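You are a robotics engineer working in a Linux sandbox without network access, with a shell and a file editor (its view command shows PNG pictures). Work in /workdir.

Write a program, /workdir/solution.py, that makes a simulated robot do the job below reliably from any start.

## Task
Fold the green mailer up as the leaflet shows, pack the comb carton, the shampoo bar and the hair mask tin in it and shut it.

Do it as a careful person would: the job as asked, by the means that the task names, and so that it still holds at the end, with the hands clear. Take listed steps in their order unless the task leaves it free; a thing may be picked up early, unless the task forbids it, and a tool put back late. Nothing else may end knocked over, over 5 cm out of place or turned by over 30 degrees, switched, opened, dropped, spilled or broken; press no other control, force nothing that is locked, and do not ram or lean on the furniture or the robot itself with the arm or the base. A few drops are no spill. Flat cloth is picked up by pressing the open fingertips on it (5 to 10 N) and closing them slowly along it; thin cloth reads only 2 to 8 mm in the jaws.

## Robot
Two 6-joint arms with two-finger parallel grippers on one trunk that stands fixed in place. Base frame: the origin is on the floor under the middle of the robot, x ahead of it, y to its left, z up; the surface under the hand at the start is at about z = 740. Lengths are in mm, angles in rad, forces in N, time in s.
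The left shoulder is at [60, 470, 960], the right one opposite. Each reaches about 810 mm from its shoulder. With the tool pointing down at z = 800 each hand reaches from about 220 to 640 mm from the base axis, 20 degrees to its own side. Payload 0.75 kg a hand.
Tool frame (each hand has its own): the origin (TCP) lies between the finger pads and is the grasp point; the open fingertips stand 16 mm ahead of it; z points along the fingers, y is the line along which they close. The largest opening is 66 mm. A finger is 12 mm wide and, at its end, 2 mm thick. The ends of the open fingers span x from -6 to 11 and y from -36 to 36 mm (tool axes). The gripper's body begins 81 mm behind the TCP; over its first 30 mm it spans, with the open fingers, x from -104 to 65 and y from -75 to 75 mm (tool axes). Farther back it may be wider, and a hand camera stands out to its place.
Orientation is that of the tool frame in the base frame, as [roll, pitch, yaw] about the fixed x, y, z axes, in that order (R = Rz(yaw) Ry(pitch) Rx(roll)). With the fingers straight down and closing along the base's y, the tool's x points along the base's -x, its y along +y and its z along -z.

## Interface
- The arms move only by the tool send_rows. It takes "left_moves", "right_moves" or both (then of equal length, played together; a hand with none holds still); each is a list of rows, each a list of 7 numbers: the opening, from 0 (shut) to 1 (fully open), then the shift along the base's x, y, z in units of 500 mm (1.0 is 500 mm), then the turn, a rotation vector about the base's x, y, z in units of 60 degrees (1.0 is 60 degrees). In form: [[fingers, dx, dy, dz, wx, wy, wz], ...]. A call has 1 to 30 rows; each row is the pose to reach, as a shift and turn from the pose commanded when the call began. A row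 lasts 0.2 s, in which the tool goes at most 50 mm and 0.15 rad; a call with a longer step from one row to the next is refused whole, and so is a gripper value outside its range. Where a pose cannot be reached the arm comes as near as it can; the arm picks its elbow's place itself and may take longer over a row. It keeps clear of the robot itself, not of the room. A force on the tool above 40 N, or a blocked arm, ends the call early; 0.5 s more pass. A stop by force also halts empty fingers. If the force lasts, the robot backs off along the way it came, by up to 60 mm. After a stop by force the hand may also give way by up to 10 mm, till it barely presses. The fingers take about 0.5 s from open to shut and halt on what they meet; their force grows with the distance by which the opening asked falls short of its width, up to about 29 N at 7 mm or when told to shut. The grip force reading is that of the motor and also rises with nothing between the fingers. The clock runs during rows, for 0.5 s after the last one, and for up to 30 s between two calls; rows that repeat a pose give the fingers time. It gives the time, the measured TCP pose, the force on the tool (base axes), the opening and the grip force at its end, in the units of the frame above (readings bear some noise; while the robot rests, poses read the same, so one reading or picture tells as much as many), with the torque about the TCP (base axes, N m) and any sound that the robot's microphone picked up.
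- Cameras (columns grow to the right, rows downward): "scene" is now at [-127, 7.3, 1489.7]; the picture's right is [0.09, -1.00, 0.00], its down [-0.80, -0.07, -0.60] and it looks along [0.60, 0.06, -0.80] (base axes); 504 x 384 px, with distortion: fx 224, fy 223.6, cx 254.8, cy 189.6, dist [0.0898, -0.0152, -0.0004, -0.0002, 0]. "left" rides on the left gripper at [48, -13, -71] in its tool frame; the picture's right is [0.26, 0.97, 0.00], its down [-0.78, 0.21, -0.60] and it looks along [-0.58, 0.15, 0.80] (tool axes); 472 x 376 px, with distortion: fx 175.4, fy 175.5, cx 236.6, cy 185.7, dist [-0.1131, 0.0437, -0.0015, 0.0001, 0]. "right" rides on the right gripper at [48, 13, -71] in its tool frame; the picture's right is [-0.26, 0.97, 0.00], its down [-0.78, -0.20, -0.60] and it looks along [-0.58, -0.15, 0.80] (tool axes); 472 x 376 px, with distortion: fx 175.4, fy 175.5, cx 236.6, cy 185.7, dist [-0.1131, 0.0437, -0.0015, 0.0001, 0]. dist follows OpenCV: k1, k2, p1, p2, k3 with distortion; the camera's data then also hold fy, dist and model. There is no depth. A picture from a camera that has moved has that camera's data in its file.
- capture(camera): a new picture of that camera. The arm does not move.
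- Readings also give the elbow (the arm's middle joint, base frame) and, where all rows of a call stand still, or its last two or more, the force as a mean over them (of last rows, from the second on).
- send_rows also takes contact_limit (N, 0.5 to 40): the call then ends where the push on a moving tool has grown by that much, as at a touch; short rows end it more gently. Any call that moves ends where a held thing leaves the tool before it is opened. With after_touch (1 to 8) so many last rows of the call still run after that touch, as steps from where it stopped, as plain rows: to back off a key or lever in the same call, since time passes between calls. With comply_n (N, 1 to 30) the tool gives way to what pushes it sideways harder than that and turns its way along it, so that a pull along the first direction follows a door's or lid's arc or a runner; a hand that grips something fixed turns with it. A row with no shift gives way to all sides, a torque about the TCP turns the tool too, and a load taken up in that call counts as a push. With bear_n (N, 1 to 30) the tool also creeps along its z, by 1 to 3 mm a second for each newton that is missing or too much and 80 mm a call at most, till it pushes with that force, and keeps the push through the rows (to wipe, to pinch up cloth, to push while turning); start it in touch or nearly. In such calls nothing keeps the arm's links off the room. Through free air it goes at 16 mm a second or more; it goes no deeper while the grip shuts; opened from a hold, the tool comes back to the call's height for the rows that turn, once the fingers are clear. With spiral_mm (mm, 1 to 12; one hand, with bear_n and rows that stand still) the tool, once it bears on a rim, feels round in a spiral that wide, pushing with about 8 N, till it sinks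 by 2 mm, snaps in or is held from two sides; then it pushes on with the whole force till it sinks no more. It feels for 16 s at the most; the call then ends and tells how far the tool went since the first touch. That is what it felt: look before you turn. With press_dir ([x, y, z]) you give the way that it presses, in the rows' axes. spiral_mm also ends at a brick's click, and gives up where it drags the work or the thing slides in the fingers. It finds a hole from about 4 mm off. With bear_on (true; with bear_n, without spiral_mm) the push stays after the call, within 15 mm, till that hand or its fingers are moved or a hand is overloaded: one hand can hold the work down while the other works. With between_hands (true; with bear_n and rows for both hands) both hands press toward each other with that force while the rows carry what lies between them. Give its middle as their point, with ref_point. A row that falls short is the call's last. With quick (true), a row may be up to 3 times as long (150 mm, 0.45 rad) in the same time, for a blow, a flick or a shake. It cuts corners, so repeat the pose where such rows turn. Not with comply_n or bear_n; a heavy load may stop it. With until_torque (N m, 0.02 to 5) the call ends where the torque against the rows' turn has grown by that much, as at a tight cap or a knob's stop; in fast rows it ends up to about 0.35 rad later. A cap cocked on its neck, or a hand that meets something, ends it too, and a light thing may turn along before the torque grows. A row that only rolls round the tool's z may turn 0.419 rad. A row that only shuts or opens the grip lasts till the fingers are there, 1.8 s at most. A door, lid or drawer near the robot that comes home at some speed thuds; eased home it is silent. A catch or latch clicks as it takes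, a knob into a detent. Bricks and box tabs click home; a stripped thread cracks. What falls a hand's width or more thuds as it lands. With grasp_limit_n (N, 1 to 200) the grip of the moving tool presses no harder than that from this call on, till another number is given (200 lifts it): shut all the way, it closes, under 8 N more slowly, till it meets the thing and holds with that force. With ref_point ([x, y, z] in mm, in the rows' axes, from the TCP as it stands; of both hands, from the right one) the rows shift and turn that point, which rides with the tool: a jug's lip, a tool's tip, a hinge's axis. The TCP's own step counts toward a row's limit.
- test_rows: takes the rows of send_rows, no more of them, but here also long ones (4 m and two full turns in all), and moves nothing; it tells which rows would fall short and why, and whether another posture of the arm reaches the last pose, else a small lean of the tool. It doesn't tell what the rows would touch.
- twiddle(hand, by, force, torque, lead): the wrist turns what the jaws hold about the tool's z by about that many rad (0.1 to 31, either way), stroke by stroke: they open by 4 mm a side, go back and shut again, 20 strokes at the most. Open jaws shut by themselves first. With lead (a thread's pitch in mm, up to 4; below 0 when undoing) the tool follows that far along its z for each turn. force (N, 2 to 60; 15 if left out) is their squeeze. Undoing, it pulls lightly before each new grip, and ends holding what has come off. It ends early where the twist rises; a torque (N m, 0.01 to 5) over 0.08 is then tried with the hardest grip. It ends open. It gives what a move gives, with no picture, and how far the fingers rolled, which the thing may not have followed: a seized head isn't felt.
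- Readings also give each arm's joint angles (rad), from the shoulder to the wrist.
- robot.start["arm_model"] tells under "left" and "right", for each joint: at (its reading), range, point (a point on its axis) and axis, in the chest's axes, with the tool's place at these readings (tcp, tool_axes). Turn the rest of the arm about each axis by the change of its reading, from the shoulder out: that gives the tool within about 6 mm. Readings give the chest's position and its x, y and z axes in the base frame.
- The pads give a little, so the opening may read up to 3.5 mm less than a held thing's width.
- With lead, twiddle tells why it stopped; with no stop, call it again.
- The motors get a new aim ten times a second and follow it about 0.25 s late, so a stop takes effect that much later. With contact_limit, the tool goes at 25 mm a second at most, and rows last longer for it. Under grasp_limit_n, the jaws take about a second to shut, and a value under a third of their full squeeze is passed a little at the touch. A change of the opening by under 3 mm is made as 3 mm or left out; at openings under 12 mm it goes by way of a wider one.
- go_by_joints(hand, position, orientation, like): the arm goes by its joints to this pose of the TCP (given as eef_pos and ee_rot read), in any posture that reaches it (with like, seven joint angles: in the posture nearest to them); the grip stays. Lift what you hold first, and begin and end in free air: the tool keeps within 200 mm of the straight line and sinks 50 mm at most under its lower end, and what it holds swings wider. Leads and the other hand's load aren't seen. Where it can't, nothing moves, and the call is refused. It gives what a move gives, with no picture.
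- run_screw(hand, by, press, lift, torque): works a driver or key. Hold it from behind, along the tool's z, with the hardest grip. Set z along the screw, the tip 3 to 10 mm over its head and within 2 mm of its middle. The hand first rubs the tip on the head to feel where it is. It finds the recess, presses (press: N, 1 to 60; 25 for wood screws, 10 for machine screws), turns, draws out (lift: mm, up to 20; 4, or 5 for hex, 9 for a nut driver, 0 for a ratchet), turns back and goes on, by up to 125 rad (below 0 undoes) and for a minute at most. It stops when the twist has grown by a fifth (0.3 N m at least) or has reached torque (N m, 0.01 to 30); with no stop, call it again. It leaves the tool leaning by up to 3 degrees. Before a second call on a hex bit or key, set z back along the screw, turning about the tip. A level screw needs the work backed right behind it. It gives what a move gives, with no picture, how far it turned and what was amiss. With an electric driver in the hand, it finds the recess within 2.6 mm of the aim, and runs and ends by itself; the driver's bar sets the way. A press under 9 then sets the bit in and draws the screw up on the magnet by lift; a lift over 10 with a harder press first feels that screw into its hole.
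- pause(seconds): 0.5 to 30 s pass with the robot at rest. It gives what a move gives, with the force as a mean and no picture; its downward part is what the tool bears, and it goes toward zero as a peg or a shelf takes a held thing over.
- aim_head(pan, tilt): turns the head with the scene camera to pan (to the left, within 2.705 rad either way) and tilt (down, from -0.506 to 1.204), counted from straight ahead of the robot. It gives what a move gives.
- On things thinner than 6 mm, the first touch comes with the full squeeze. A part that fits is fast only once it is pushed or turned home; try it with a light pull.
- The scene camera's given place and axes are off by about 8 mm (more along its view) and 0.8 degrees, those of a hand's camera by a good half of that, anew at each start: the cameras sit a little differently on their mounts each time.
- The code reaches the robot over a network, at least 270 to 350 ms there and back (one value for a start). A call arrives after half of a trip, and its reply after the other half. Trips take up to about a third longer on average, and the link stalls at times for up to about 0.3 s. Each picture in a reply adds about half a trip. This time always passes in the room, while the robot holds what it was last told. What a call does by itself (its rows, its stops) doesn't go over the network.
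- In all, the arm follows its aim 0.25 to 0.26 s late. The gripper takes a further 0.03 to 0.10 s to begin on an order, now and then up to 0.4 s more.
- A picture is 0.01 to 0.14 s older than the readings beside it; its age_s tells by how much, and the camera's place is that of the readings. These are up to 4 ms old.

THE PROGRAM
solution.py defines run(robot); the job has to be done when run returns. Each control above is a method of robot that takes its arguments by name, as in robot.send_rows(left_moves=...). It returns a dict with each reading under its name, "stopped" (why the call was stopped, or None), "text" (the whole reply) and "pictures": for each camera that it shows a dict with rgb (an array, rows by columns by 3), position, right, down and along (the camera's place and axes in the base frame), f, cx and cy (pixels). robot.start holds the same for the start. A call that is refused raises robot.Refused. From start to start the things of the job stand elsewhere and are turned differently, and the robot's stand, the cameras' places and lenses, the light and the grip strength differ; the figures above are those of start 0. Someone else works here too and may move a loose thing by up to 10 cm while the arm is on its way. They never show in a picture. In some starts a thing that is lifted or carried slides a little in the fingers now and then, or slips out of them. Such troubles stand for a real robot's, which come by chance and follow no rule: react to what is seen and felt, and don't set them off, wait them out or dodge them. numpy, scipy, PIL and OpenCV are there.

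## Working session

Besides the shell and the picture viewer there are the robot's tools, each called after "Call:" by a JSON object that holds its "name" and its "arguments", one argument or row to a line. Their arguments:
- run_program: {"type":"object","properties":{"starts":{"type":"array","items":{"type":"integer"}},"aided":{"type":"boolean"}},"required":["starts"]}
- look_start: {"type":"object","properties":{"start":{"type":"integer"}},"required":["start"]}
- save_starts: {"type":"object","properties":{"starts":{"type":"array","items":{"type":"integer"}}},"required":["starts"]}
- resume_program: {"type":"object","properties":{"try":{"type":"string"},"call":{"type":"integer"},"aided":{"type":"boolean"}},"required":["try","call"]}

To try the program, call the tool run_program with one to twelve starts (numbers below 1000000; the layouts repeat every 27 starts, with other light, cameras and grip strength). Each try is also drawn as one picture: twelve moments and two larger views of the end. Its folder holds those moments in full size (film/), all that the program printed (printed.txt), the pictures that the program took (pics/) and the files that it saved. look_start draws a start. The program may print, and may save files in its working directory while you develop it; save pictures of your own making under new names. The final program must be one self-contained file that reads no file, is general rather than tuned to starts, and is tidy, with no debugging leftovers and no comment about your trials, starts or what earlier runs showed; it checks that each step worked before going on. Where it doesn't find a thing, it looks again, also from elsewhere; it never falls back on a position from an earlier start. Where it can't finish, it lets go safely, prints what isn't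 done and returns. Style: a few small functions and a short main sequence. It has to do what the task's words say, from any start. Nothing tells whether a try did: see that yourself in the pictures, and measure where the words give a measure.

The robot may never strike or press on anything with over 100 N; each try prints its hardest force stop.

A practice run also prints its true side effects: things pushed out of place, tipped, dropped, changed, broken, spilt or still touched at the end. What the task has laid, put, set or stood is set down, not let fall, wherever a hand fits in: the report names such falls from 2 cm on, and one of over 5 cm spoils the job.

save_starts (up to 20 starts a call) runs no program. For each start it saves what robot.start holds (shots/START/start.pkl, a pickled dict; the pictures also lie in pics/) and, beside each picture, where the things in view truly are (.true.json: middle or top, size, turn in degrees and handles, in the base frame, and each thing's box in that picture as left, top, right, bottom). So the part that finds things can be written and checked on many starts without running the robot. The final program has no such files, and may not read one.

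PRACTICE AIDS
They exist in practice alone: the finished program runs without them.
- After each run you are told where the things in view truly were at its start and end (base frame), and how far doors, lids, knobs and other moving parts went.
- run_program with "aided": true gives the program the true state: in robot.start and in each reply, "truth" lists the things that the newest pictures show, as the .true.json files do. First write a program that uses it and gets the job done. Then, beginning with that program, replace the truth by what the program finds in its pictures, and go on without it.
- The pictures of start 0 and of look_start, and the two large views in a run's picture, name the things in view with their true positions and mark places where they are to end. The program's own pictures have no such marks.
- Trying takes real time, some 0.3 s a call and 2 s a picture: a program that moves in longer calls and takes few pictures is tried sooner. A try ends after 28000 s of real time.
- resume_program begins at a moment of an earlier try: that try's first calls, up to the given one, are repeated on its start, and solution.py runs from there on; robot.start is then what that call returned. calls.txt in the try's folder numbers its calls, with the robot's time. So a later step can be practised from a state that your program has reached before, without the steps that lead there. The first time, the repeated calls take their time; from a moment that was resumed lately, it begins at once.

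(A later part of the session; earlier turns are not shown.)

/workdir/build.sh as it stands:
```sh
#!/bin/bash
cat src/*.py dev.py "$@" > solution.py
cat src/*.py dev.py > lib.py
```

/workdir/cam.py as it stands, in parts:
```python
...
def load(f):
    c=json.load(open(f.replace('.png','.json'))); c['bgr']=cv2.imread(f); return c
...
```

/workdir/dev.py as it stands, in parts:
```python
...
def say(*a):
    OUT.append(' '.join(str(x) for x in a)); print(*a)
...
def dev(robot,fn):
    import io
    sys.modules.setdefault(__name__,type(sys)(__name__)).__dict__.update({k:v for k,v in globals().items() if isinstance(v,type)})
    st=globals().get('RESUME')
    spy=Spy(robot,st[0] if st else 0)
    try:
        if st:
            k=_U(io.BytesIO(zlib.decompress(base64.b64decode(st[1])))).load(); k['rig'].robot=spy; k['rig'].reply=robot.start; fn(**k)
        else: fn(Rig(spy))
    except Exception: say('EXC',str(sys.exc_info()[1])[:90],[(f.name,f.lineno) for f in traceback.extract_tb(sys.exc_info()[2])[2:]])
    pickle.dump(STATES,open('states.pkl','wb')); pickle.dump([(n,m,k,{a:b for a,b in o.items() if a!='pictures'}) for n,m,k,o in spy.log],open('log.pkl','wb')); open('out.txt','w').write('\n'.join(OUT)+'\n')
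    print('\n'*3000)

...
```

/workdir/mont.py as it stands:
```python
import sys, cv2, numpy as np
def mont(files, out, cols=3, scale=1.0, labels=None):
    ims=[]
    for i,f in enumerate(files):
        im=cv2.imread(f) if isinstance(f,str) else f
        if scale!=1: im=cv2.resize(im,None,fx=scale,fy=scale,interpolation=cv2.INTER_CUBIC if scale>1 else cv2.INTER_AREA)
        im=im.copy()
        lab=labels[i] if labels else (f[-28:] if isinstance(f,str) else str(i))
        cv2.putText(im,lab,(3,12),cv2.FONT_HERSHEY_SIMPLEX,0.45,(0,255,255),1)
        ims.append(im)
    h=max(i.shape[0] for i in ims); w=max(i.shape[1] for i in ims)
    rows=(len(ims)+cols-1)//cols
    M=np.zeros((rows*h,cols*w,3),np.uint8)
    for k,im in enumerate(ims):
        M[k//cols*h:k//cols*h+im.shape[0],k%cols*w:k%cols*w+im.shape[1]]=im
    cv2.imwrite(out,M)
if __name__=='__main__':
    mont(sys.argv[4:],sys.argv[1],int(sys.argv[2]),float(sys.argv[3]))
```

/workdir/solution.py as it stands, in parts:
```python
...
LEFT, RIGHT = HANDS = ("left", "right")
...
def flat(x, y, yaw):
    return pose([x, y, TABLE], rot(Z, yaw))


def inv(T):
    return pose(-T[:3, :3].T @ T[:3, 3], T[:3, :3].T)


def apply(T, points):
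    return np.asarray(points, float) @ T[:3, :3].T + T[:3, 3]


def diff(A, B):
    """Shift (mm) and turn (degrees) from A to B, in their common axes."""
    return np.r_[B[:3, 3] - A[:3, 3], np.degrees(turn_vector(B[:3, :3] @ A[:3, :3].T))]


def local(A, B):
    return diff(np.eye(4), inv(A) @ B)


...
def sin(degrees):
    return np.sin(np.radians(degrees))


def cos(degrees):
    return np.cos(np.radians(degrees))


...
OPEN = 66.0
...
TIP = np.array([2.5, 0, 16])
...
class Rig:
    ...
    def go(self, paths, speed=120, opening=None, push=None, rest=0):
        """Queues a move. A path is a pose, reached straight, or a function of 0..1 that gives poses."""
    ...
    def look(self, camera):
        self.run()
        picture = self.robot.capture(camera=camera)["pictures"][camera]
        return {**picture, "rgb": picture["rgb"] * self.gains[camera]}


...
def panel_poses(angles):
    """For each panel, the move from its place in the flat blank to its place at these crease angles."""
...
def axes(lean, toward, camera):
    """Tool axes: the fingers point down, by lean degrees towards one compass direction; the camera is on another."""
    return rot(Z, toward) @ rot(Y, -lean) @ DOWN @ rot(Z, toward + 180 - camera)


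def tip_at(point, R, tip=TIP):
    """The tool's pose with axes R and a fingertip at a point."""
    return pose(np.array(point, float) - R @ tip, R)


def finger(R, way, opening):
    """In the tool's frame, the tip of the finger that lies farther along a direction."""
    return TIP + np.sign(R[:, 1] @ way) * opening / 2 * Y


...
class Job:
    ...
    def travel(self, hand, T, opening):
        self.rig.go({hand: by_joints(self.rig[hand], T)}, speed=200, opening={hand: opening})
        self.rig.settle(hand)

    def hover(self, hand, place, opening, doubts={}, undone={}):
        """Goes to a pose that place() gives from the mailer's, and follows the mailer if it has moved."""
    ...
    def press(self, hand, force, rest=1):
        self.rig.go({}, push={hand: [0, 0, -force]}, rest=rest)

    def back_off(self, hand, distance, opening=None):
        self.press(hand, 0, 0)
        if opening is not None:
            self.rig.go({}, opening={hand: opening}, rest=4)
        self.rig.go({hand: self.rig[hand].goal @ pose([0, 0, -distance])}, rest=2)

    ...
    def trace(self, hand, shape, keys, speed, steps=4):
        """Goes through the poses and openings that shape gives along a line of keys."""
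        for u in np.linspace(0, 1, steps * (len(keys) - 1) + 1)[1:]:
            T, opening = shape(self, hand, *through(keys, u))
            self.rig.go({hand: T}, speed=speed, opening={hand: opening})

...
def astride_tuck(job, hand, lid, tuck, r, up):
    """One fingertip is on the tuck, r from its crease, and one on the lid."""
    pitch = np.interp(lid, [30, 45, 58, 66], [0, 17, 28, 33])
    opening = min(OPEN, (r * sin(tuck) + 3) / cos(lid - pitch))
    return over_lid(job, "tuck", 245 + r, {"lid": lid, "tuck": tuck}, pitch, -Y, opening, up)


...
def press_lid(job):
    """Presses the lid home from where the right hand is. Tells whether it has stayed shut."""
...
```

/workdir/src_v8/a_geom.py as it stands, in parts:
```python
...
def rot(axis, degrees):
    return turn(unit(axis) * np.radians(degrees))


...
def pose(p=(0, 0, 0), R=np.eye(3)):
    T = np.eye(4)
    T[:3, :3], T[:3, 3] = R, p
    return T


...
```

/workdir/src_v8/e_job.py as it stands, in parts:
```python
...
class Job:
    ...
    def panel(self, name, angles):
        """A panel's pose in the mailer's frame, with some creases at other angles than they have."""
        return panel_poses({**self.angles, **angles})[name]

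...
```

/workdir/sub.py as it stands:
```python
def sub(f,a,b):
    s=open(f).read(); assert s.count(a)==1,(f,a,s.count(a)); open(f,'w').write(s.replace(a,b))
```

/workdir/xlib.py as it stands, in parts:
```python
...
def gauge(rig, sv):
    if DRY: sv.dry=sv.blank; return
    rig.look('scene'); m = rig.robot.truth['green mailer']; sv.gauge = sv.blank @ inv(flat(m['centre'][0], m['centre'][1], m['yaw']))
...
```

```bash
cd /workdir && for r in 106 105 ; do python3 an.py $r | grep -v "^ *$" | cut -c1-520; done; cat runs/106_start156/out.txt | tail -22
```

```text
106_start156 ph:_ ph:_ ph:19 rfw:72 rfw:92 fbe:100/89 fls:81/92 diw:88/68/_ {181 mv3 fit0.44 err2} ls:80/_ fbe:89/90 diw:_/82/69 ls:82/80 ps:82/80 ps:82/91 st:-1/62/98/99 comb[-1 -11 11] t0 sham[0 -2 29] t0 hair[-1 -5 48] t0 e:91/88/89/_/89/90/_/98 972s clicks ['173', '173', '220', '220'] 
106_start157 ph:_ ph:15 rfw:71 rfw:91 fbe:102/85 {150 mv1 fit0.49 err1} fls:81/89 M:curl_side/l/0.09 diw:85/65/_ {177 mv4 fit0.44 err2} ls:81/_ {180 mv1 fit0.49 err2} fbe:89/90 diw:_/81/68 ls:82/79 ps:82/79 ps:82/90 st:-1/63/98/98 comb[0 -8 11] t0 sham[0 -6 28] t0 hair[2 -4 47] t0 e:91/_/89/_/87/90/98/98 944s clicks ['170', '170', '219', '219'] 
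106_start158 
  [81] comb carton NOT SEEN
  [82] comb carton NOT SEEN
   ph:_ ph:16 {123 mv2 fit0.87 err5} rfw:73 rfw:93 fbe:101/89 fls:81/92 {166 mv13 fit0.71 err1} diw:86/72/_ {184 mv6 fit0.42 err2} ls:80/_ fbe:89/88 diw:_/80/67 ls:80/80 ps:80/80 ps:80/90 st:-1/62/99/99 comb[0 -11 11] t0 sham[0 -7 29] t0 hair[0 -2 48] t0 e:91/88/89/_/89/90/_/98 997s clicks ['177', '177', '222', '222'] 
106_start159 ph:_ ph:20 rfw:71 rfw:92 fbe:105/88 fls:81/89 diw:88/67/_ ls:80/_ fbe:89/90 diw:_/81/67 ls:81/80 ps:81/80 ps:81/90 st:-1/63/98/99 comb[0 -9 11] t0 sham[1 -4 29] t0 hair[-1 -4 48] t0 e:91/_/89/_/89/90/98/98 915s clicks ['155', '155', '201', '201'] 
106_start160 ph:_ ph:18 rfw:69 rfw:92 fbe:105/88 fls:81/90 diw:88/67/_ {172 mv2 fit0.44 err1} ls:80/_ fbe:89/91 diw:_/80/67 ls:80/80 ps:80/80 ps:80/91 st:-1/63/98/99 comb[0 -9 11] t0 sham[0 -3 29] t0 hair[0 -3 48] t0 e:91/88/89/_/90/90/_/98 949s clicks ['165', '165', '211', '211'] 
106_start161 
  [81] comb carton NOT SEEN
   ph:_ ph:20 rfw:69 rfw:92 fbe:104/87 fls:81/91 diw:86/64/_ ls:81/_ fbe:89/90 diw:_/82/70 ls:83/80 ps:83/80 ps:83/89 st:-1/63/98/99 comb[0 -9 11] t0 sham[0 -5 28] t0 hair[-1 -3 47] t0 e:91/_/89/_/90/89/98/98 945s clicks ['166', '166', '213', '213'] 
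106_start162 ph:_ ph:18 rfw:70 rfw:93 fbe:101/89 fls:81/90 diw:87/68/_ ls:79/_ fbe:89/90 diw:_/81/66 ls:82/80 ps:82/80 ps:82/90 st:-1/62/99/99 comb[0 -8 11] t0 sham[-1 -7 29] t0 hair[0 -4 48] t0 e:91/_/89/_/91/90/98/99 967s clicks ['167', '167', '210', '210'] 
106_start163 ph:_ ph:19 rfw:73 rfw:92 fbe:105/88 fls:81/90 diw:87/65/_ {177 mv2 fit0.42 err2} ls:81/_ fbe:89/90 diw:_/83/66 ls:83/79 ps:83/79 ps:83/90 st:-1/63/99/98 comb[0 -11 11] t0 sham[-3 -1 29] t0 hair[-2 -4 48] t0 e:91/88/89/_/90/91/_/98 957s clicks ['170', '170', '215', '215'] 
105_start151  clicks [] 
KEPT at call 272
   [278] moved [1.7 1.  0.9] fit0.64 err[0.7 3.2 0.7]
[278 804s] hold_wall box[401, -11, 741] -91 t0 | F89 B89 lfe89 rfe89 lbe89 LO89 LT89 LI89 RT91 RI87 lid-1 lw1 Ltab85.3/2.6 comb[ -1 -10  11] t0 sham[ 0 -1 29] t0 hair[-1 -4 48] t0 | l [-91 -59 112] e[0 0 0] F[-5 12  1] g36
>> crease_tuck
KEPT at call 279
>> fold_wing right
KEPT at call 284
   [294] moved [1.4 3.1 0.2] fit0.67 err[ 1.2  2.2 -0.1]
[294 882s] hold_wall box[405, -12, 741] -90 t0 | F89 B89 lfe89 rfe89 LT89 LI89 RO89 RT91 RI88 lid-1 rw99 tuck62 Rtab85.4/2.4 comb[ -2 -11  11] t0 sham[-2 -2 29] t0 hair[-3 -5 48] t0 | r [ 87 -63 112] e[0 0 0] F[ -6 -13   2] g36
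>> fold_wing left
KEPT at call 295
>> shut_lid
KEPT at call 299
>> steer_tuck
KEPT at call 299
   [305] moved [ 0.8  3.2 -1.3] fit0.70 err[ 1.9  2.5 -0.4] tuck 63(62) lid -0(-1)
[305 929s] steer_tuck box[408, -12, 741] -91 t0 | F89 B89 lfe89 lbe89 LO89 LT89 LI89 RT90 RI88 lid-1 lw98 rw99 tuck62 Ltab85.4/2.6 comb[ -1 -11  11] t0 sham[ 0 -2 29] t0 hair[-1 -5 48] t0 | l [-85 -39 110] e[0 0 0] F[-8  6  5] g0
>> press_lid
KEPT at call 306
   [312] moved [-0.1  8.1  3.2] fit0.70 err[ 1.2  1.5 -0.2] lid 92(91) tuck 89(88) ALT -0.12 lid48 tuck61
[312 964s] press_lid box[417, -13, 741] -88 t0 | F89 B91 rfe89 LO89 LT89 LI89 RO89 RT90 RI88 lid91 tuck88 Ltab85.3/2.6 Rtab85.3/2.5 comb[ -2 -10  11] t0 sham[-2 -2 29] t0 hair[-3 -5 48] t0 | l [-233  -34  122] e[0 0 0] F[ 3 -2  3] g66
[316 972s] end box[417, -13, 741] -88 t0 | F89 rfe89 LO89 LT89 LI89 RO89 RT90 RI88 lid91 rw98 tuck88 Ltab85.3/2.6 Rtab85.3/2.5
```

View /workdir/runs/107_start301/film.png

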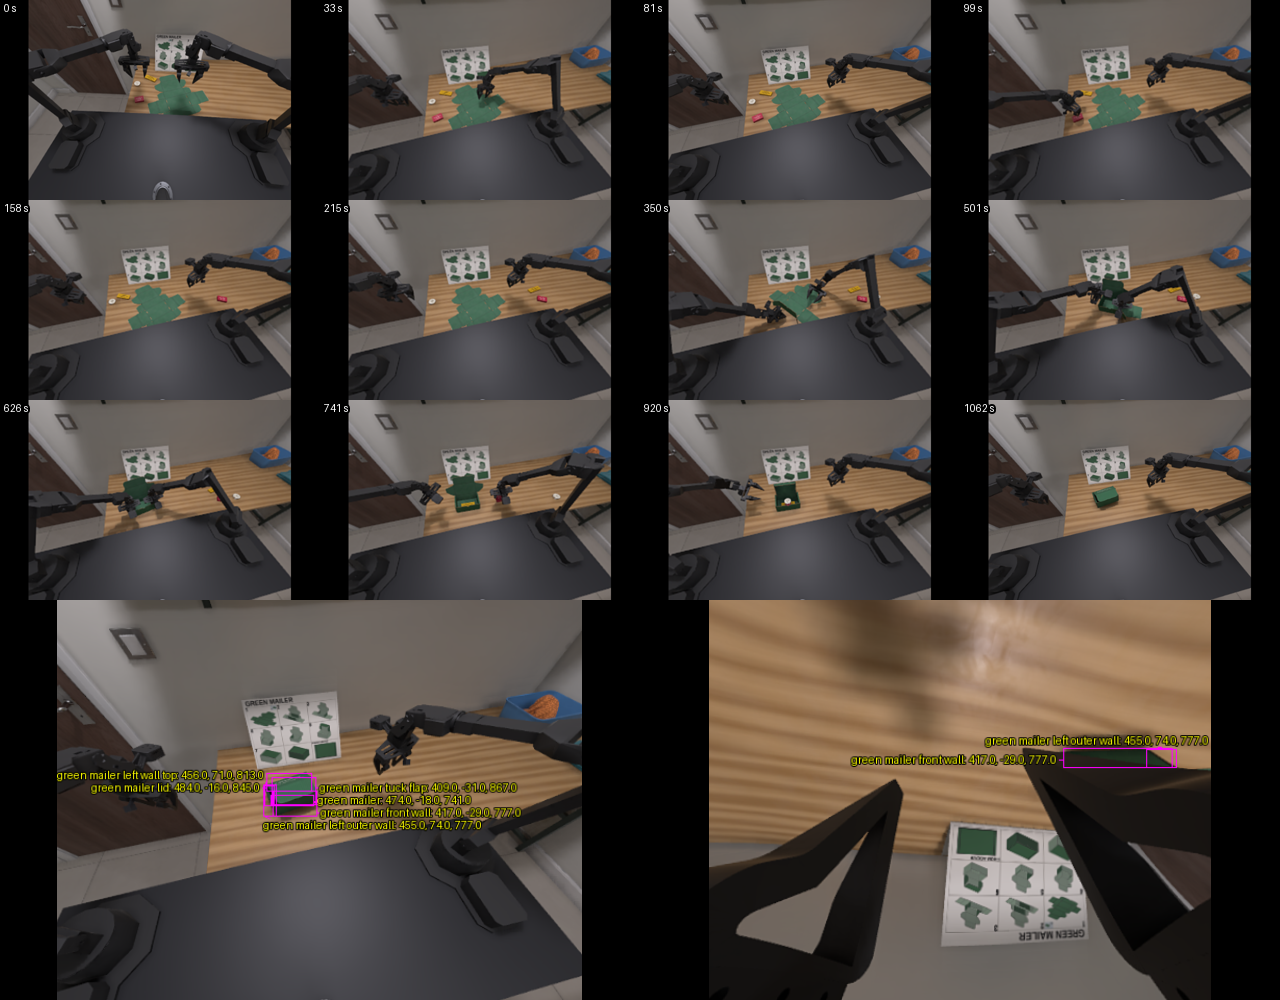

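```bash
cd /workdir && python3 mont.py v/a.png 4 0.8 runs/107_start301/pics/355_left.png runs/107_start301/pics/356_right.png runs/107_start301/pics/366_left.png runs/107_start301/pics/367_right.png runs/107_start301/pics/369_left.png runs/107_start301/pics/370_right.png runs/107_start301/pics/376_left.png runs/107_start301/pics/377_right.png; cat runs/107_start301/printed.txt | head
```

```text
Stopped: the lid does not stay shut. Not done: shutting the lid.
```

View /workdir/v/a.png

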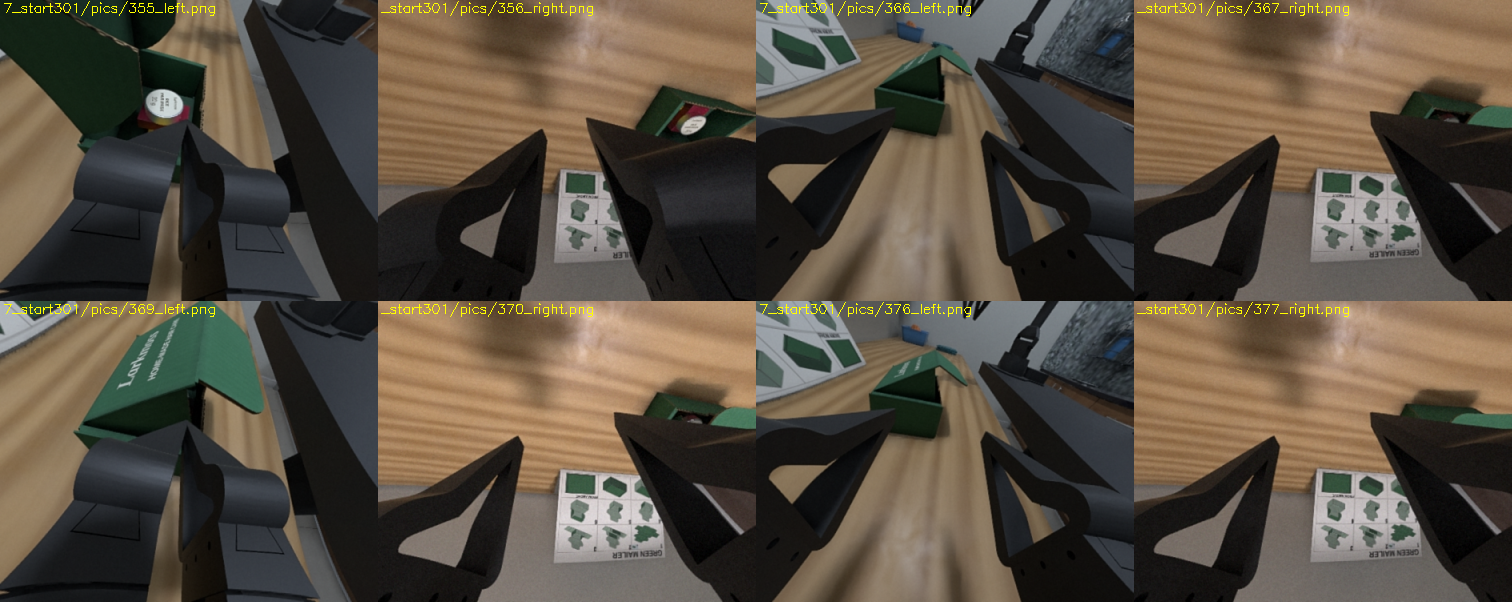

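```bash
cd /workdir && for s in 156 157 158 159 160 161 162 163; do grep -A30 ">> steer_tuck" runs/106_start$s/out.txt | grep -E "moved|steer_tuck box|press_lid box" | cut -c1-150; grep "left the tool" runs/106_start$s/printed.txt | tail -1 | cut -c1-200; grep -A1 ">> press_lid" runs/106_start$s/out.txt | tail -1; done; cat res.py
```

```text
   [305] moved [ 0.8  3.2 -1.3] fit0.70 err[ 1.9  2.5 -0.4] tuck 63(62) lid -0(-1)
[305 929s] steer_tuck box[408, -12, 741] -91 t0 | F89 B89 lfe89 lbe89 LO89 LT89 LI89 RT90 RI88 lid-1 lw98 rw99 tuck62 Ltab85.4/2.6 comb[ -1 -11  11] t
   [312] moved [-0.1  8.1  3.2] fit0.70 err[ 1.2  1.5 -0.2] lid 92(91) tuck 89(88) ALT -0.12 lid48 tuck61
[312 964s] press_lid box[417, -13, 741] -88 t0 | F89 B91 rfe89 LO89 LT89 LI89 RO89 RT90 RI88 lid91 tuck88 Ltab85.3/2.6 Rtab85.3/2.5 comb[ -2 -10  11] 
KEPT at call 306
   [302] moved [ 3.   4.5 -0.4] fit0.66 err[2.2 1.6 0.6] tuck 63(63) lid -0(-1)
[302 903s] steer_tuck box[405, -13, 741] -89 t0 | F89 B89 lfe89 lbe89 LO89 LT87 LI91 RT90 RI89 lid-1 lw98 rw98 tuck63 Ltab85.3/2.8 comb[ 0 -8 11] t0 s
   [309] moved [0.8 0.5 0.1] fit0.60 err[ 2.   1.  -0.3] lid 92(91) tuck 89(88) ALT -0.06 lid48 tuck60
[309 937s] press_lid box[406, -14, 741] -88 t0 | F89 B91 rfe89 LO89 LT87 LI91 RO89 RT90 lid91 lw98 tuck88 Ltab85.3/2.8 comb[ 0 -7 11] t0 sham[ 0 -5 29
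   [210] ['stopped in row 28 (right hand): the held thing left the tool; the commanded pose is now the measured one']
KEPT at call 303
   [308] moved [0.5 1.2 0. ] fit0.64 err[1.8 1.7 0.3] tuck 63(62) lid 0(-1)
[308 954s] steer_tuck box[408, -21, 741] -91 t0 | F90 B89 lfe89 LO89 LT89 LI90 RT90 RI89 lid-1 lw99 rw99 tuck62 Ltab85.4/2.6 comb[  0 -11  11] t0 sham
   [315] moved [2.8 4.  1.5] fit0.57 err[ 4.6  0.5 -0.1] lid 92(91) tuck 89(88) ALT -0.08 lid51 tuck60
[315 989s] press_lid box[413, -21, 741] -89 t0 | F89 B91 rfe89 LO89 LT89 LI89 RO89 RT90 RI89 lid91 tuck88 Ltab85.3/2.6 Rtab85.4/2.5 comb[ -1 -13  11] 
   [169] ['stopped in row 4 (left hand): the held thing left the tool; the commanded pose is now the measured one']
KEPT at call 309
   [284] moved [ 1.   4.  -1.2] fit0.68 err[ 3.2  4.3 -1.1] tuck 63(63) lid 1(-1)
[284 873s] steer_tuck box[408, -14, 741] -90 t0 | F89 B89 lfe89 lbe89 LO89 LT89 LI89 lid-1 lw98 rw99 tuck63 Ltab85.3/2.6 comb[ 0 -9 11] t0 sham[ 1 -4 
   [291] moved [1.3 7.9 1.7] fit0.65 err[ 2.7  3.1 -0.4] lid 92(91) tuck 89(88) ALT -0.07 lid47 tuck61
[291 908s] press_lid box[417, -16, 741] -89 t0 | F89 B91 lfe89 lbe89 LO89 LT89 LI90 RT90 lid91 lw98 tuck88 Ltab85.4/2.6 comb[ 0 -9 11] t0 sham[ 0 -6 2
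   [193] ['stopped in row 4 (right hand): the held thing left the tool; the commanded pose is now the measured one']
KEPT at call 285
   [295] moved [ 1.7  3.2 -0.7] fit0.71 err[ 3.2  2.3 -0.8] tuck 63(63) lid 1(-1)
[295 904s] steer_tuck box[417, -19, 741] -88 t0 | F90 B89 lfe89 lbe89 LO89 LT90 LI88 RT90 RI88 lid-1 lw98 rw99 tuck63 Ltab85.4/2.5 comb[ 0 -9 11] t0 s
   [302] moved [-0.   7.1  3.3] fit0.71 err[ 4.1  2.2 -0.5] lid 92(91) tuck 89(88) ALT -0.07 lid48 tuck58
[302 939s] press_lid box[424, -18, 741] -85 t0 | F89 B91 rfe89 LO89 LT90 LI88 RO89 RT90 RI88 lid91 tuck88 Ltab85.4/2.5 Rtab85.4/2.5 comb[ 0 -8 11] t0 
   [305] moved [-0.3  0.2  0.1] fit0.73 err[ 3.9  2.4 -0.4] lid 93(91) tuck 89(88) ALT -0.05 lid46 tuck59
[305 941s] press_lid box[424, -18, 741] -85 t0 | F89 B91 rfe89 LO89 LT90 LI88 RO89 RT90 RI88 lid91 tuck88 Ltab85.4/2.5 Rtab85.4/2.5 comb[ 0 -8 11] t0 
KEPT at call 296
   [296] moved [-0.8  3.3 -0.3] fit0.74 err[1.3 1.4 0. ] tuck 63(63) lid 0(-1)
[296 904s] steer_tuck box[404, -14, 741] -89 t0 | F89 B89 lfe89 lbe89 LO89 LT90 LI89 lid-1 lw98 rw99 tuck63 Ltab85.3/2.5 comb[ 0 -9 11] t0 sham[ 0 -5 
   [303] moved [-0.8 11.7  2.8] fit0.78 err[ 0.3  0.1 -0.1] lid 92(91) tuck 89(88) ALT -0.10 lid49 tuck60
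[303 938s] press_lid box[417, -14, 741] -86 t0 | F89 B91 lfe89 lbe89 LO89 LT90 LI89 RT89 lid91 lw98 tuck88 Ltab85.3/2.5 comb[  0 -12  11] t0 sham[ 1 -
   [165] ['stopped in row 4 (left hand): the held thing left the tool; the commanded pose is now the measured one']
KEPT at call 297
   [295] moved [ 0.2  2.1 -0.2] fit0.73 err[1.4 1.8 0.5] tuck 63(62) lid -0(-1)
[295 924s] steer_tuck box[407, -16, 741] -90 t0 | F89 B89 lfe89 lbe89 LO89 LT89 LI89 lid-1 lw99 rw99 tuck62 Ltab85.3/2.6 comb[ 0 -8 11] t0 sham[-1 -7 
   [302] moved [1.2 2.4 0.8] fit0.63 err[4.6 1.2 0.3] lid 92(91) tuck 89(88) ALT -0.07 lid46 tuck58
[302 959s] press_lid box[410, -14, 741] -89 t0 | F89 B91 lfe89 lbe89 LO89 LT91 LI87 RT90 lid91 lw98 tuck88 Ltab85.3/2.3 comb[ 0 -8 11] t0 sham[ 0 -7 2
KEPT at call 296
   [299] moved [-0.7  4.6 -0.8] fit0.62 err[ 2.3  3.  -0.7] tuck 63(63) lid 1(-1)
[299 909s] steer_tuck box[414, -25, 741] -90 t0 | F89 B89 lfe89 lbe89 LO89 LT90 LI88 RT91 RI88 lid-1 lw99 rw98 tuck63 Ltab85.3/2.5 comb[  0 -11  11] t
   [311] moved [0.9 5.5 1.2] fit0.72 err[ 3.2  1.4 -0.5] lid 92(91) tuck 89(88) ALT -0.09 lid46 tuck60
[311 949s] press_lid box[421, -25, 741] -89 t0 | F89 B91 rfe89 LO89 LT90 LI88 RO89 RT91 RI88 lid91 lw98 tuck88 Ltab85.3/2.5 Rtab85.3/2.4 comb[  0 -11 
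   [304] ['stopped in row 5 (right hand): the held thing left the tool; the commanded pose is now the measured one']
KEPT at call 300
# res.py RUN CALL : appends the kept state to solution.py
import sys,pickle,base64,zlib,glob
d=glob.glob('/workdir/runs/'+sys.argv[1]+'*')[0]
S=pickle.load(open(d+'/states.pkl','rb')); n=int(sys.argv[2])
open('/workdir/solution.py','a').write('\nRESUME=(%d,%r)\n'%(n,base64.b64encode(zlib.compress(S[n]))))
print(d)
```

```bash
cd /workdir && for s in 156 157 158 159 160 161 162 163; do echo $s $(grep -A1 ">> shut_lid" runs/106_start$s/out.txt | tail -1); done
cat > multi.py <<'EOF'
# multi.py RUN:CALL ... : appends several kept states; the right one is picked by the clock
import sys,pickle,base64,zlib,glob
out={}
for a in sys.argv[1:]:
    r,n=a.split(':'); n=int(n); d=glob.glob('/workdir/runs/'+r+'*')[0]
    S=pickle.load(open(d+'/states.pkl','rb'))
    o=[o for k,_,_,o in pickle.load(open(d+'/log.pkl','rb')) if k==n][0]
    out[(o['t'],*o['left_eef_pos'],*o['right_eef_pos'])]=(n,base64.b64encode(zlib.compress(S[n])))
open('/workdir/solution.py','a').write('\nRESUMES=%r\n'%out)
EOF
python3 - <<'EOF'
from sub import sub
sub('dev.py',"    st=globals().get('RESUME')\n","    st=globals().get('RESUME')\n    if 'RESUMES' in globals(): o=robot.start; st=RESUMES[min(RESUMES,key=lambda k:np.linalg.norm(np.subtract(k,[o['t'],*o['left_eef_pos'],*o['right_eef_pos']])))]\n")
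EOF
cat > probe.py <<'EOF'
def probe(j,label,cam=LEFT,plan=None):
    rig=j.rig; rig.run(); n0=rig.robot.n; rig.look(cam); T=rig.robot.truth; m=T['green mailer']
    B=j.gauge@flat(*m['centre'][:2],m['yaw'])
    if not hasattr(j,'B0'): j.B0=B
    lid,tuck=T['lid']['now'],T['tuck flap']['now']
    tip=(59-115*sin(lid)-63*sin(lid+tuck),72+115*cos(lid)+63*cos(lid+tuck))
    s='%-14s lid%3.0f tuck%3.0f%s end(%3.0f,%3.0f) box%s t%d'%(label,lid,tuck,'' if T['tuck flap']['n']>n0 else '?',*tip,local(j.B0,B)[[0,1,5]],m['tilt'])
    a=rig[LEFT]; s+=' L%s F%s'%(apply(inv(B),apply(a.tool,TIP)).round().astype(int),(inv(B)[:3,:3]@a.force).round().astype(int))
    a=rig[RIGHT]; R=(inv(B)@a.tool)[:3,:3]; P=panel_poses({'back':89,'lid':lid,'tuck':tuck})
    f=apply(inv(B@P['tuck']),apply(a.tool,finger(R,-Y,a.gap))); b=apply(inv(B@P['lid']),apply(a.tool,finger(R,Y,a.gap)))
    s+=' R tuck(%.0f,%.0f) lid(%.0f,%.0f) e%s F%s g%.0f/%.0f'%(f[1]-245,-f[2],245-b[1],-b[2],(inv(B)[:3,:3]@diff(a.goal,a.tool)[:3]).round().astype(int),(inv(B)[:3,:3]@a.force).round().astype(int),a.gap,a.grip)
    say(s)
EOF
cat > e66.py <<'EOF'
def main(rig,j=None):
    job=j
    on_wall = lambda z: job.box @ tip_at([-85, -33, z], axes(65, 0, 0))
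    job.hover(LEFT, lambda: on_wall(112), 0, {"tuck": 4, "lid": 4})
    job.rig.go({LEFT: on_wall(81)}, speed=40)
    probe(j,'touch')
    job.press(LEFT, 11, 3)
    probe(j,'press')
    lid, tuck = np.clip(job.angles.get("lid", 0), 0, 44), job.angles["tuck"]
    keys = [(max(lid, key[0]), *key[1:]) for key in (
        (0, tuck, 46, 30), (0, tuck, 46, 0), (5, 95, 44, 0), (15, 124, 41, 0), (30, 130, 38, 2), (45, 132, 38, 6),
        (57, 132, 38, 6), (66, 126, 37, 2))]
    job.travel(RIGHT, *astride_tuck(job, RIGHT, *keys[0]))
    job.trace(RIGHT, astride_tuck, keys[:2], 50)
    probe(j,'on tuck')
    job.press(RIGHT, 5)
    for a,b in zip(keys[1:],keys[2:]):
        job.trace(RIGHT, astride_tuck, [a,b], 30); probe(j,'%d/%d'%b[:2])
    job.trace(RIGHT, on_lid, [(66, 33, 40, 0), (68, 10, OPEN, 0)], 40)
    probe(j,'on lid')
    job.press(LEFT, 0, 3)
    job.rig.go({LEFT: on_wall(96)}, speed=20, rest=2)
    job.back_off(LEFT, 70)
    probe(j,'left off')
    say(press_lid(job))
def run(robot): dev(robot,main)
EOF
./build.sh probe.py e66.py && python3 multi.py 106_start161:290 106_start156:299 106_start157:296
```

```text
156 KEPT at call 299
157 KEPT at call 296
158 KEPT at call 302
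159 KEPT at call 278
160 KEPT at call 289
161 KEPT at call 290
162 KEPT at call 289
163 KEPT at call 293
```

Call:
{"name": "resume_program", "arguments": {
  "try": "runs/106_start161",
  "call": 290,
  "aided": true
}}

```text
start 161: the program ran to its end; ended at 952 s after 33 calls; force stops 0; side effects: none; picture: runs/116_start161/film.png
truly, at the start (base frame, mm): green mailer middle [363.0, -148.0, 741.0], turned -111.0 degrees; comb carton middle [565.0, 137.0, 748.0], turned 129.0 degrees; green mailer inside top [367.0, -150.0, 743.0], turned -111.0 degrees; shampoo bar middle [353.0, 166.0, 750.0], turned -88.0 degrees; hair mask tin middle [454.0, 182.0, 749.0], turned 131.0 degrees; green mailer front wall middle [275.0, -114.0, 741.0], turned to 0.0 degrees (shut 90.0, open 0.0); green mailer right front ear middle [234.0, -223.0, 741.0], turned to -0.0 degrees (shut 90.0, open 0.0); green mailer right outer wall middle [316.0, -268.0, 741.0], turned to -0.0 degrees (shut 90.0, open 0.0); green mailer back wall middle [451.0, -183.0, 741.0], turned to -0.0 degrees (shut 90.0, open 0.0); green mailer left front ear middle [319.0, -6.0, 741.0], turned to -0.0 degrees (shut 90.0, open 0.0); green mailer left inner wall middle [438.0, 44.0, 741.0], turned to 0.0 degrees (shut 90.0, open 0.0); green mailer left outer wall middle [410.0, -28.0, 741.0], turned to -0.0 degrees (shut 90.0, open 0.0); green mailer right wall top middle [302.0, -305.0, 741.0], turned to 0.0 degrees (shut 90.0, open 0.0); green mailer left wall top middle [424.0, 8.0, 741.0], turned to 0.0 degrees (shut 90.0, open 0.0); green mailer right back ear middle [407.0, -291.0, 741.0], turned to 0.0 degrees (shut 90.0, open 0.0); green mailer left back ear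 middle [492.0, -74.0, 741.0], turned to 0.0 degrees (shut 90.0, open 0.0)
truly, at the end (base frame, mm): green mailer left wall top middle [410.0, 75.0, 813.0], turned to 90.4 degrees (shut 90.0, open 0.0); green mailer left outer wall middle [410.0, 79.0, 777.0], turned to 89.6 degrees (shut 90.0, open 0.0); green mailer left inner wall middle [410.0, 72.0, 778.0], turned to 89.1 degrees (shut 90.0, open 0.0); green mailer lid middle [416.0, -15.0, 810.0], turned to 91.2 degrees (shut 90.0, open 0.0); green mailer front wall middle [356.0, -18.0, 777.0], turned to 89.3 degrees (shut 90.0, open 0.0); green mailer right wall top middle [421.0, -105.0, 813.0], turned to 89.3 degrees (shut 90.0, open 0.0); green mailer right outer wall middle [421.0, -108.0, 777.0], turned to 89.6 degrees (shut 90.0, open 0.0); green mailer right inner wall middle [421.0, -101.0, 778.0], turned to 90.2 degrees (shut 90.0, open 0.0)
truly, parts that move: green mailer front wall turns from 90 (shut) to 0 (open) degrees: 0 at the start, 0 to 159.2 on the way, 89.3 at the end; green mailer right front ear turns from 90 (shut) to 0 (open) degrees: -0 at the start, -70.6 to 122.9 on the way, 89.5 at the end; green mailer right outer wall turns from 90 (shut) to 0 (open) degrees: -0 at the start, -0.1 to 90.3 on the way, 89.6 at the end; green mailer back wall turns from 90 (shut) to 0 (open) degrees: -0 at the start, -0.6 to 92.3 on the way, 91.1 at the end; green mailer left front ear turns from 90 (shut) to 0 (open) degrees: -0 at the start, -70.6 to 127.3 on the way, 89.5 at the end; green mailer left inner wall turns from 90 (shut) to 0 (open) degrees: 0 at the start, 0 to 99.5 on the way, 89.1 at the end; green mailer left outer wall turns from 90 (shut) to 0 (open) degrees: -0 at the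 start, -0 to 90.3 on the way, 89.6 at the end; green mailer right wall top turns from 90 (shut) to 0 (open) degrees: 0 at the start, 0 to 96.7 on the way, 89.3 at the end
```

```bash
cd /workdir && cut -c1-200 runs/116_start161/out.txt && grep "\[" runs/116_start161/printed.txt | grep -E "stopped|heard" | cut -c1-200
```

```text
   [296] moved [-0.7  3.3 -0.1] fit0.73 err[1.3 1.4 0.2] tuck 63(63) lid 1(-1)
[296 903s] main box[404, -14, 741] -89 t0 | F89 B89 lfe89 lbe89 LO89 LT90 LI89 lid-1 lw98 rw99 tuck63 Ltab85.3/2.5 comb[ 0 -9 11] t0 sham[ 0 -5 28] t0 hair[-1 -3 47] t0 | l [-85 -36 111] e[0 0 0] F[-8
touch          lid -1 tuck 63 end(  5,216) box[0. 0. 0.] t0 L[-83 -31  80] F[ -4 -10   6] R tuck(145,-41) lid(-31,-136) e[ 1 -1 -1] F[ 2 -3 -1] g30/0
press          lid -1 tuck 63 end(  5,216) box[0. 0. 0.] t0 L[-85 -31  77] F[ 5  6 12] R tuck(144,-40) lid(-31,-136) e[ 1 -1  0] F[ 3 -2  0] g30/0
on tuck        lid  0 tuck 66 end(  1,213) box[0. 0. 0.] t0 L[-84 -32  77] F[1 4 6] R tuck(46,4) lid(-24,2) e[1 0 0] F[-1  2  6] g44/0
5/95           lid  8 tuck108 end(-13,158) box[0. 0. 0.] t0 L[-84 -32  77] F[1 3 7] R tuck(42,5) lid(13,3) e[ 3 -3 -9] F[-1 -1  6] g46/0
15/124         lid 16 tuck114 end(-21,141) box[-1.  2.  0.] t0 L[-83 -34  77] F[0 3 6] R tuck(38,2) lid(23,-0) e[ 1 -3  6] F[ 15 -14  12] g39/7
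30/130         lid 31 tuck114 end(-36,119) box[-1.  2.  0.] t0 L[-83 -34  77] F[1 1 7] R tuck(33,0) lid(31,2) e[-3 -4  6] F[ 12 -12  11] g38/9
45/132         lid 46 tuck114 end(-45, 92) box[-0.9  4.   1. ] t0 L[-84 -35  77] F[0 0 7] R tuck(32,2) lid(28,0) e[-2 -7  1] F[-12   7   2] g36/8
57/132         lid 60 tuck112 end(-49, 67) box[ 0.2 11.   3. ] t0 L[-87 -39  76] F[2 0 6] R tuck(29,3) lid(25,-1) e[ 0 -5 -2] F[-12   6   0] g34/2
66/126         lid 73 tuck104 end(-55, 43) box[ 0.2 13.   3. ] t0 L[-88 -41  75] F[1 1 5] R tuck(29,3) lid(26,-1) e[ 2 -4 -7] F[-2  0  7] g38/2
on lid         lid 72 tuck103 end(-56, 44) box[ 0.2 13.   3. ] t0 L[-88 -41  75] F[1 0 6] R tuck(25,33) lid(29,-2) e[ 4  1 -6] F[11 -8  3] g66/0
left off       lid 73 tuck103 end(-56, 43) box[ 0.2 12.   3. ] t0 L[-149  -38  123] F[ 7  9 -9] R tuck(24,34) lid(29,-2) e[ 4 -1 -6] F[-6  7  1] g66/0
>> press_lid
KEPT at call 319
   [323] moved [ 0.3 10.7  2.6] fit0.80 err[0.4 1.1 0.8] lid 91(91) tuck 89(88) ALT -0.11 lid50 tuck62
[323 951s] press_lid box[415, -15, 741] -87 t0 | F89 B91 lfe89 lbe89 LO89 LT90 LI89 RT89 lid91 lw98 tuck88 Ltab85.4/2.5 comb[  0 -11  11] t0 sham[ 0 -6 29] t0 hair[-1 -4 48] t0 | l [-233  -40  119] e[
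True
```

```bash
cd /workdir && grep -n "press(" src/*.py | cut -c1-120 && cat > e67.py <<'EOF'
XS=-30; HOLD=20; PUSH=(0,3,-4); ERR=(0,0,0)
KEYS=[(0, None, 46, 30), (0, None, 46, 0), (5, 95, 46, 0), (15, 120, 47, 0), (30, 124, 47, 2), (45, 126, 47, 4), (57, 126, 46, 4), (65, 122, 40, 2)]
def over_lid(job, panel, y, angles, pitch, way, opening, up):
    x=XS if panel=='tuck' or angles['lid']<69 else XS
    tip = apply(job.panel(panel, angles), [x, y, -1.5]) + up * Z
    R = rot(X, pitch) @ axes(np.interp(angles["lid"], [0, 30], [34, 20]), 180, 0)
    return job.box @ tip_at(tip, R, finger(R, way, opening)), opening
def main(rig,j=None):
    job=j
    on_wall = lambda z: job.box @ tip_at([-85, -33, z], axes(65, 0, 0))
    job.hover(LEFT, lambda: on_wall(112), 0, {"tuck": 4, "lid": 4})
    job.rig.go({LEFT: on_wall(81)}, speed=40)
    job.press(LEFT, HOLD, 3)
    probe(j,'press')
    lid, tuck = np.clip(job.angles.get("lid", 0), 0, 44), job.angles["tuck"]
    keys = [(max(lid, k[0]), k[1] or tuck, *k[2:]) for k in KEYS]
    B=job.box; job.box=B@pose(ERR)
    job.travel(RIGHT, *astride_tuck(job, RIGHT, *keys[0]))
    job.trace(RIGHT, astride_tuck, keys[:2], 50)
    probe(j,'on tuck')
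    job.press(RIGHT, 5)
    for a,b in zip(keys[1:],keys[2:]):
        if a[0]>=15: rig.go({},push={RIGHT:job.box[:3,:3]@PUSH})
        job.trace(RIGHT, astride_tuck, [a,b], 30); probe(j,'%d/%d'%b[:2])
    job.press(RIGHT, 5, 0)
    job.trace(RIGHT, on_lid, [(66, 33, 46, 0), (68, 10, OPEN, 0)], 40)
    probe(j,'on lid')
    job.box=B
    job.press(LEFT, 0, 3)
    job.rig.go({LEFT: on_wall(96)}, speed=20, rest=2)
    job.back_off(LEFT, 70)
    say(press_lid(job))
def run(robot): dev(robot,main)
EOF
cat > st.sh <<'EOF'
#!/bin/bash
# st.sh exp 'python overrides'
echo "$2" > over.py
./build.sh probe.py $1.py over.py && python3 multi.py 106_start161:290 106_start156:299 106_start157:296 106_start159:278 106_start160:289 106_start158:302 106_start162:289 106_start163:293
EOF
chmod +x st.sh; ./st.sh e67 ''
```

```text
src/d_cal.py:93:                with suppress(Stopped):
src/e_job.py:81:    def press(self, hand, force, rest=1):
src/e_job.py:85:        self.press(hand, 0, 0)
src/f_walls.py:19:    job.press(RIGHT, force)
src/f_walls.py:20:    with suppress(Stopped):
src/f_walls.py:69:    job.press(RIGHT, 17)
src/f_walls.py:113:    job.press(RIGHT, 10, 8)
src/f_walls.py:122:    job.press(RIGHT, force)
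src/g_sides.py:105:        job.press(hand, 0, 2)
src/g_sides.py:106:        with suppress(Stopped):
src/g_sides.py:126:    job.press(hand, 18, 6)
src/g_sides.py:127:    with suppress(Stopped):
src/g_sides.py:166:    job.press(LEFT, 10)
src/g_sides.py:171:    job.press(LEFT, 6)
src/h_pack.py:150:        job.press(hand, 5, 4)
src/i_lid.py:13:    job.press(hand, 10)
src/i_lid.py:78:    job.press(LEFT, 11, 3)
src/i_lid.py:85:    job.press(RIGHT, 5)
src/i_lid.py:88:    job.press(LEFT, 0, 3)
src/i_lid.py:96:    job.press(RIGHT, 12, 8)
src/i_lid.py:97:    job.press(RIGHT, 0)
src/j_main.py:14:        with suppress(Stopped):
src/j_main.py:35:            with suppress(Failed, robot.Refused):
```

Call:
{"name": "resume_program", "arguments": {
  "try": "runs/106_start161",
  "call": 290,
  "aided": true
}}

```text
start 161: the program ran to its end; ended at 953 s after 30 calls; force stops 0; side effects: none; picture: runs/117_start161/film.png
truly, at the start (base frame, mm): green mailer middle [363.0, -148.0, 741.0], turned -111.0 degrees; comb carton middle [565.0, 137.0, 748.0], turned 129.0 degrees; green mailer inside top [367.0, -150.0, 743.0], turned -111.0 degrees; shampoo bar middle [353.0, 166.0, 750.0], turned -88.0 degrees; hair mask tin middle [454.0, 182.0, 749.0], turned 131.0 degrees; green mailer front wall middle [275.0, -114.0, 741.0], turned to 0.0 degrees (shut 90.0, open 0.0); green mailer right front ear middle [234.0, -223.0, 741.0], turned to -0.0 degrees (shut 90.0, open 0.0); green mailer right outer wall middle [316.0, -268.0, 741.0], turned to -0.0 degrees (shut 90.0, open 0.0); green mailer back wall middle [451.0, -183.0, 741.0], turned to -0.0 degrees (shut 90.0, open 0.0); green mailer left front ear middle [319.0, -6.0, 741.0], turned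 to -0.0 degrees (shut 90.0, open 0.0); green mailer left inner wall middle [438.0, 44.0, 741.0], turned to 0.0 degrees (shut 90.0, open 0.0); green mailer left outer wall middle [410.0, -28.0, 741.0], turned to -0.0 degrees (shut 90.0, open 0.0); green mailer right wall top middle [302.0, -305.0, 741.0], turned to 0.0 degrees (shut 90.0, open 0.0); green mailer left wall top middle [424.0, 8.0, 741.0], turned to 0.0 degrees (shut 90.0, open 0.0); green mailer right back ear middle [407.0, -291.0, 741.0], turned to 0.0 degrees (shut 90.0, open 0.0); green mailer left back ear middle [492.0, -74.0, 741.0], turned to 0.0 degrees (shut 90.0, open 0.0)
truly, at the end (base frame, mm): green mailer left wall top middle [403.0, 77.0, 813.0], turned to 90.4 degrees (shut 90.0, open 0.0); green mailer left outer wall middle [403.0, 80.0, 777.0], turned to 89.6 degrees (shut 90.0, open 0.0); green mailer left inner wall middle [403.0, 73.0, 778.0], turned to 89.1 degrees (shut 90.0, open 0.0); green mailer lid middle [408.0, -13.0, 810.0], turned to 91.3 degrees (shut 90.0, open 0.0); green mailer front wall middle [348.0, -17.0, 777.0], turned to 89.3 degrees (shut 90.0, open 0.0); green mailer right wall top middle [412.0, -104.0, 813.0], turned to 89.3 degrees (shut 90.0, open 0.0); green mailer right outer wall middle [413.0, -107.0, 777.0], turned to 89.6 degrees (shut 90.0, open 0.0); green mailer right inner wall middle [412.0, -100.0, 778.0], turned to 90.2 degrees (shut 90.0, open 0.0)
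truly, parts that move: green mailer front wall turns from 90 (shut) to 0 (open) degrees: 0 at the start, 0 to 89.8 on the way, 89.3 at the end; green mailer right front ear turns from 90 (shut) to 0 (open) degrees: -0 at the start, -0 to -0 on the way, -0 at the end; green mailer right outer wall turns from 90 (shut) to 0 (open) degrees: -0 at the start, -0 to 90 on the way, 89.6 at the end; green mailer back wall turns from 90 (shut) to 0 (open) degrees: -0 at the start, -0 to 91.1 on the way, 91 at the end; green mailer left front ear turns from 90 (shut) to 0 (open) degrees: -0 at the start, -0 to 89.5 on the way, 89.5 at the end; green mailer left inner wall turns from 90 (shut) to 0 (open) degrees: 0 at the start, 0 to 89.1 on the way, 89.1 at the end; green mailer left outer wall turns from 90 (shut) to 0 (open) degrees: -0 at the start, -0 to 89.7 on the way, 89.6 at the end; green mailer right wall top turns from 90 (shut) to 0 (open) degrees: 0 at the start, 0 to 90.4 on the way, 89.3 at the end
```

```bash
cd /workdir && cat > sh.sh <<'EOF'
#!/bin/bash
for d in $(ls -d runs/* | sort -t/ -k2 -n | tail -${1:-1}); do echo == $d; grep -vE "^(>>|KEPT|\[.*main box)" $d/out.txt | cut -c1-150; grep -E "stopped|heard|short" $d/printed.txt | cut -c1-160; done
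EOF
chmod +x sh.sh; ./sh.sh
```

```text
== runs/117_start161
   [296] moved [-0.8  3.3 -0.1] fit0.73 err[1.2 1.4 0.2] tuck 63(63) lid 1(-1)
press          lid -1 tuck 63 end(  6,217) box[0. 0. 0.] t0 L[-85 -31  76] F[ 5  6 20] R tuck(144,-41) lid(-31,-136) e[0 0 0] F[-1  1  1] g30/0
on tuck        lid  0 tuck 71 end( -1,207) box[0. 0. 0.] t0 L[-85 -32  76] F[ 0  0 13] R tuck(43,4) lid(-20,3) e[ 1  0 -4] F[-4  5  5] g44/1
5/95           lid  9 tuck108 end(-16,157) box[0. 0. 0.] t0 L[-85 -32  76] F[ 0  1 13] R tuck(42,4) lid(15,5) e[  2  -4 -10] F[-3  4  7] g50/0
15/120         lid 17 tuck114 end(-22,140) box[0. 0. 0.] t0 L[-85 -32  76] F[ 0  0 13] R tuck(44,1) lid(29,1) e[ 0 -5  2] F[ 18 -16   8] g46/4
30/124         lid 33 tuck114 end(-37,116) box[0. 1. 0.] t0 L[-85 -33  76] F[-1  1 15] R tuck(40,-1) lid(43,5) e[-1 -2  3] F[ 20 -18   7] g50/12
45/126         lid 46 tuck114 end(-45, 93) box[0. 1. 0.] t0 L[-85 -33  76] F[ 1  0 14] R tuck(41,0) lid(38,3) e[-2 -5  3] F[-13   6   3] g48/9
57/126         lid 56 tuck114 end(-47, 74) box[0. 1. 0.] t0 L[-85 -33  76] F[ 0  0 14] R tuck(40,-0) lid(38,3) e[-1 -6  5] F[-11   3   2] g48/9
65/122         lid 63 tuck114 end(-47, 62) box[-0.9  6.   2. ] t0 L[-86 -35  76] F[ 1 -1 14] R tuck(38,2) lid(34,1) e[ 0 -2  5] F[-11   4   0] g44/0
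on lid         lid 69 tuck104 end(-56, 51) box[-0.9  6.   2. ] t0 L[-86 -35  76] F[ 3  4 14] R tuck(30,25) lid(38,-2) e[ 3  2 -5] F[12 -7  3] g66/0
   [320] moved [-0.9  3.1  2.3] fit0.80 err[1.3 0.4 0.5] lid 91(91) tuck 89(88) ALT -0.10 lid50 tuck60
[320 952s] press_lid box[408, -13, 741] -87 t0 | F89 B91 LO89 LT90 LI89 RO89 RT89 RI90 lid91 lw98 rw99 tuck88 Ltab85.4/2.5 Rtab85.4/2.6 comb[  0 -11  
True
```

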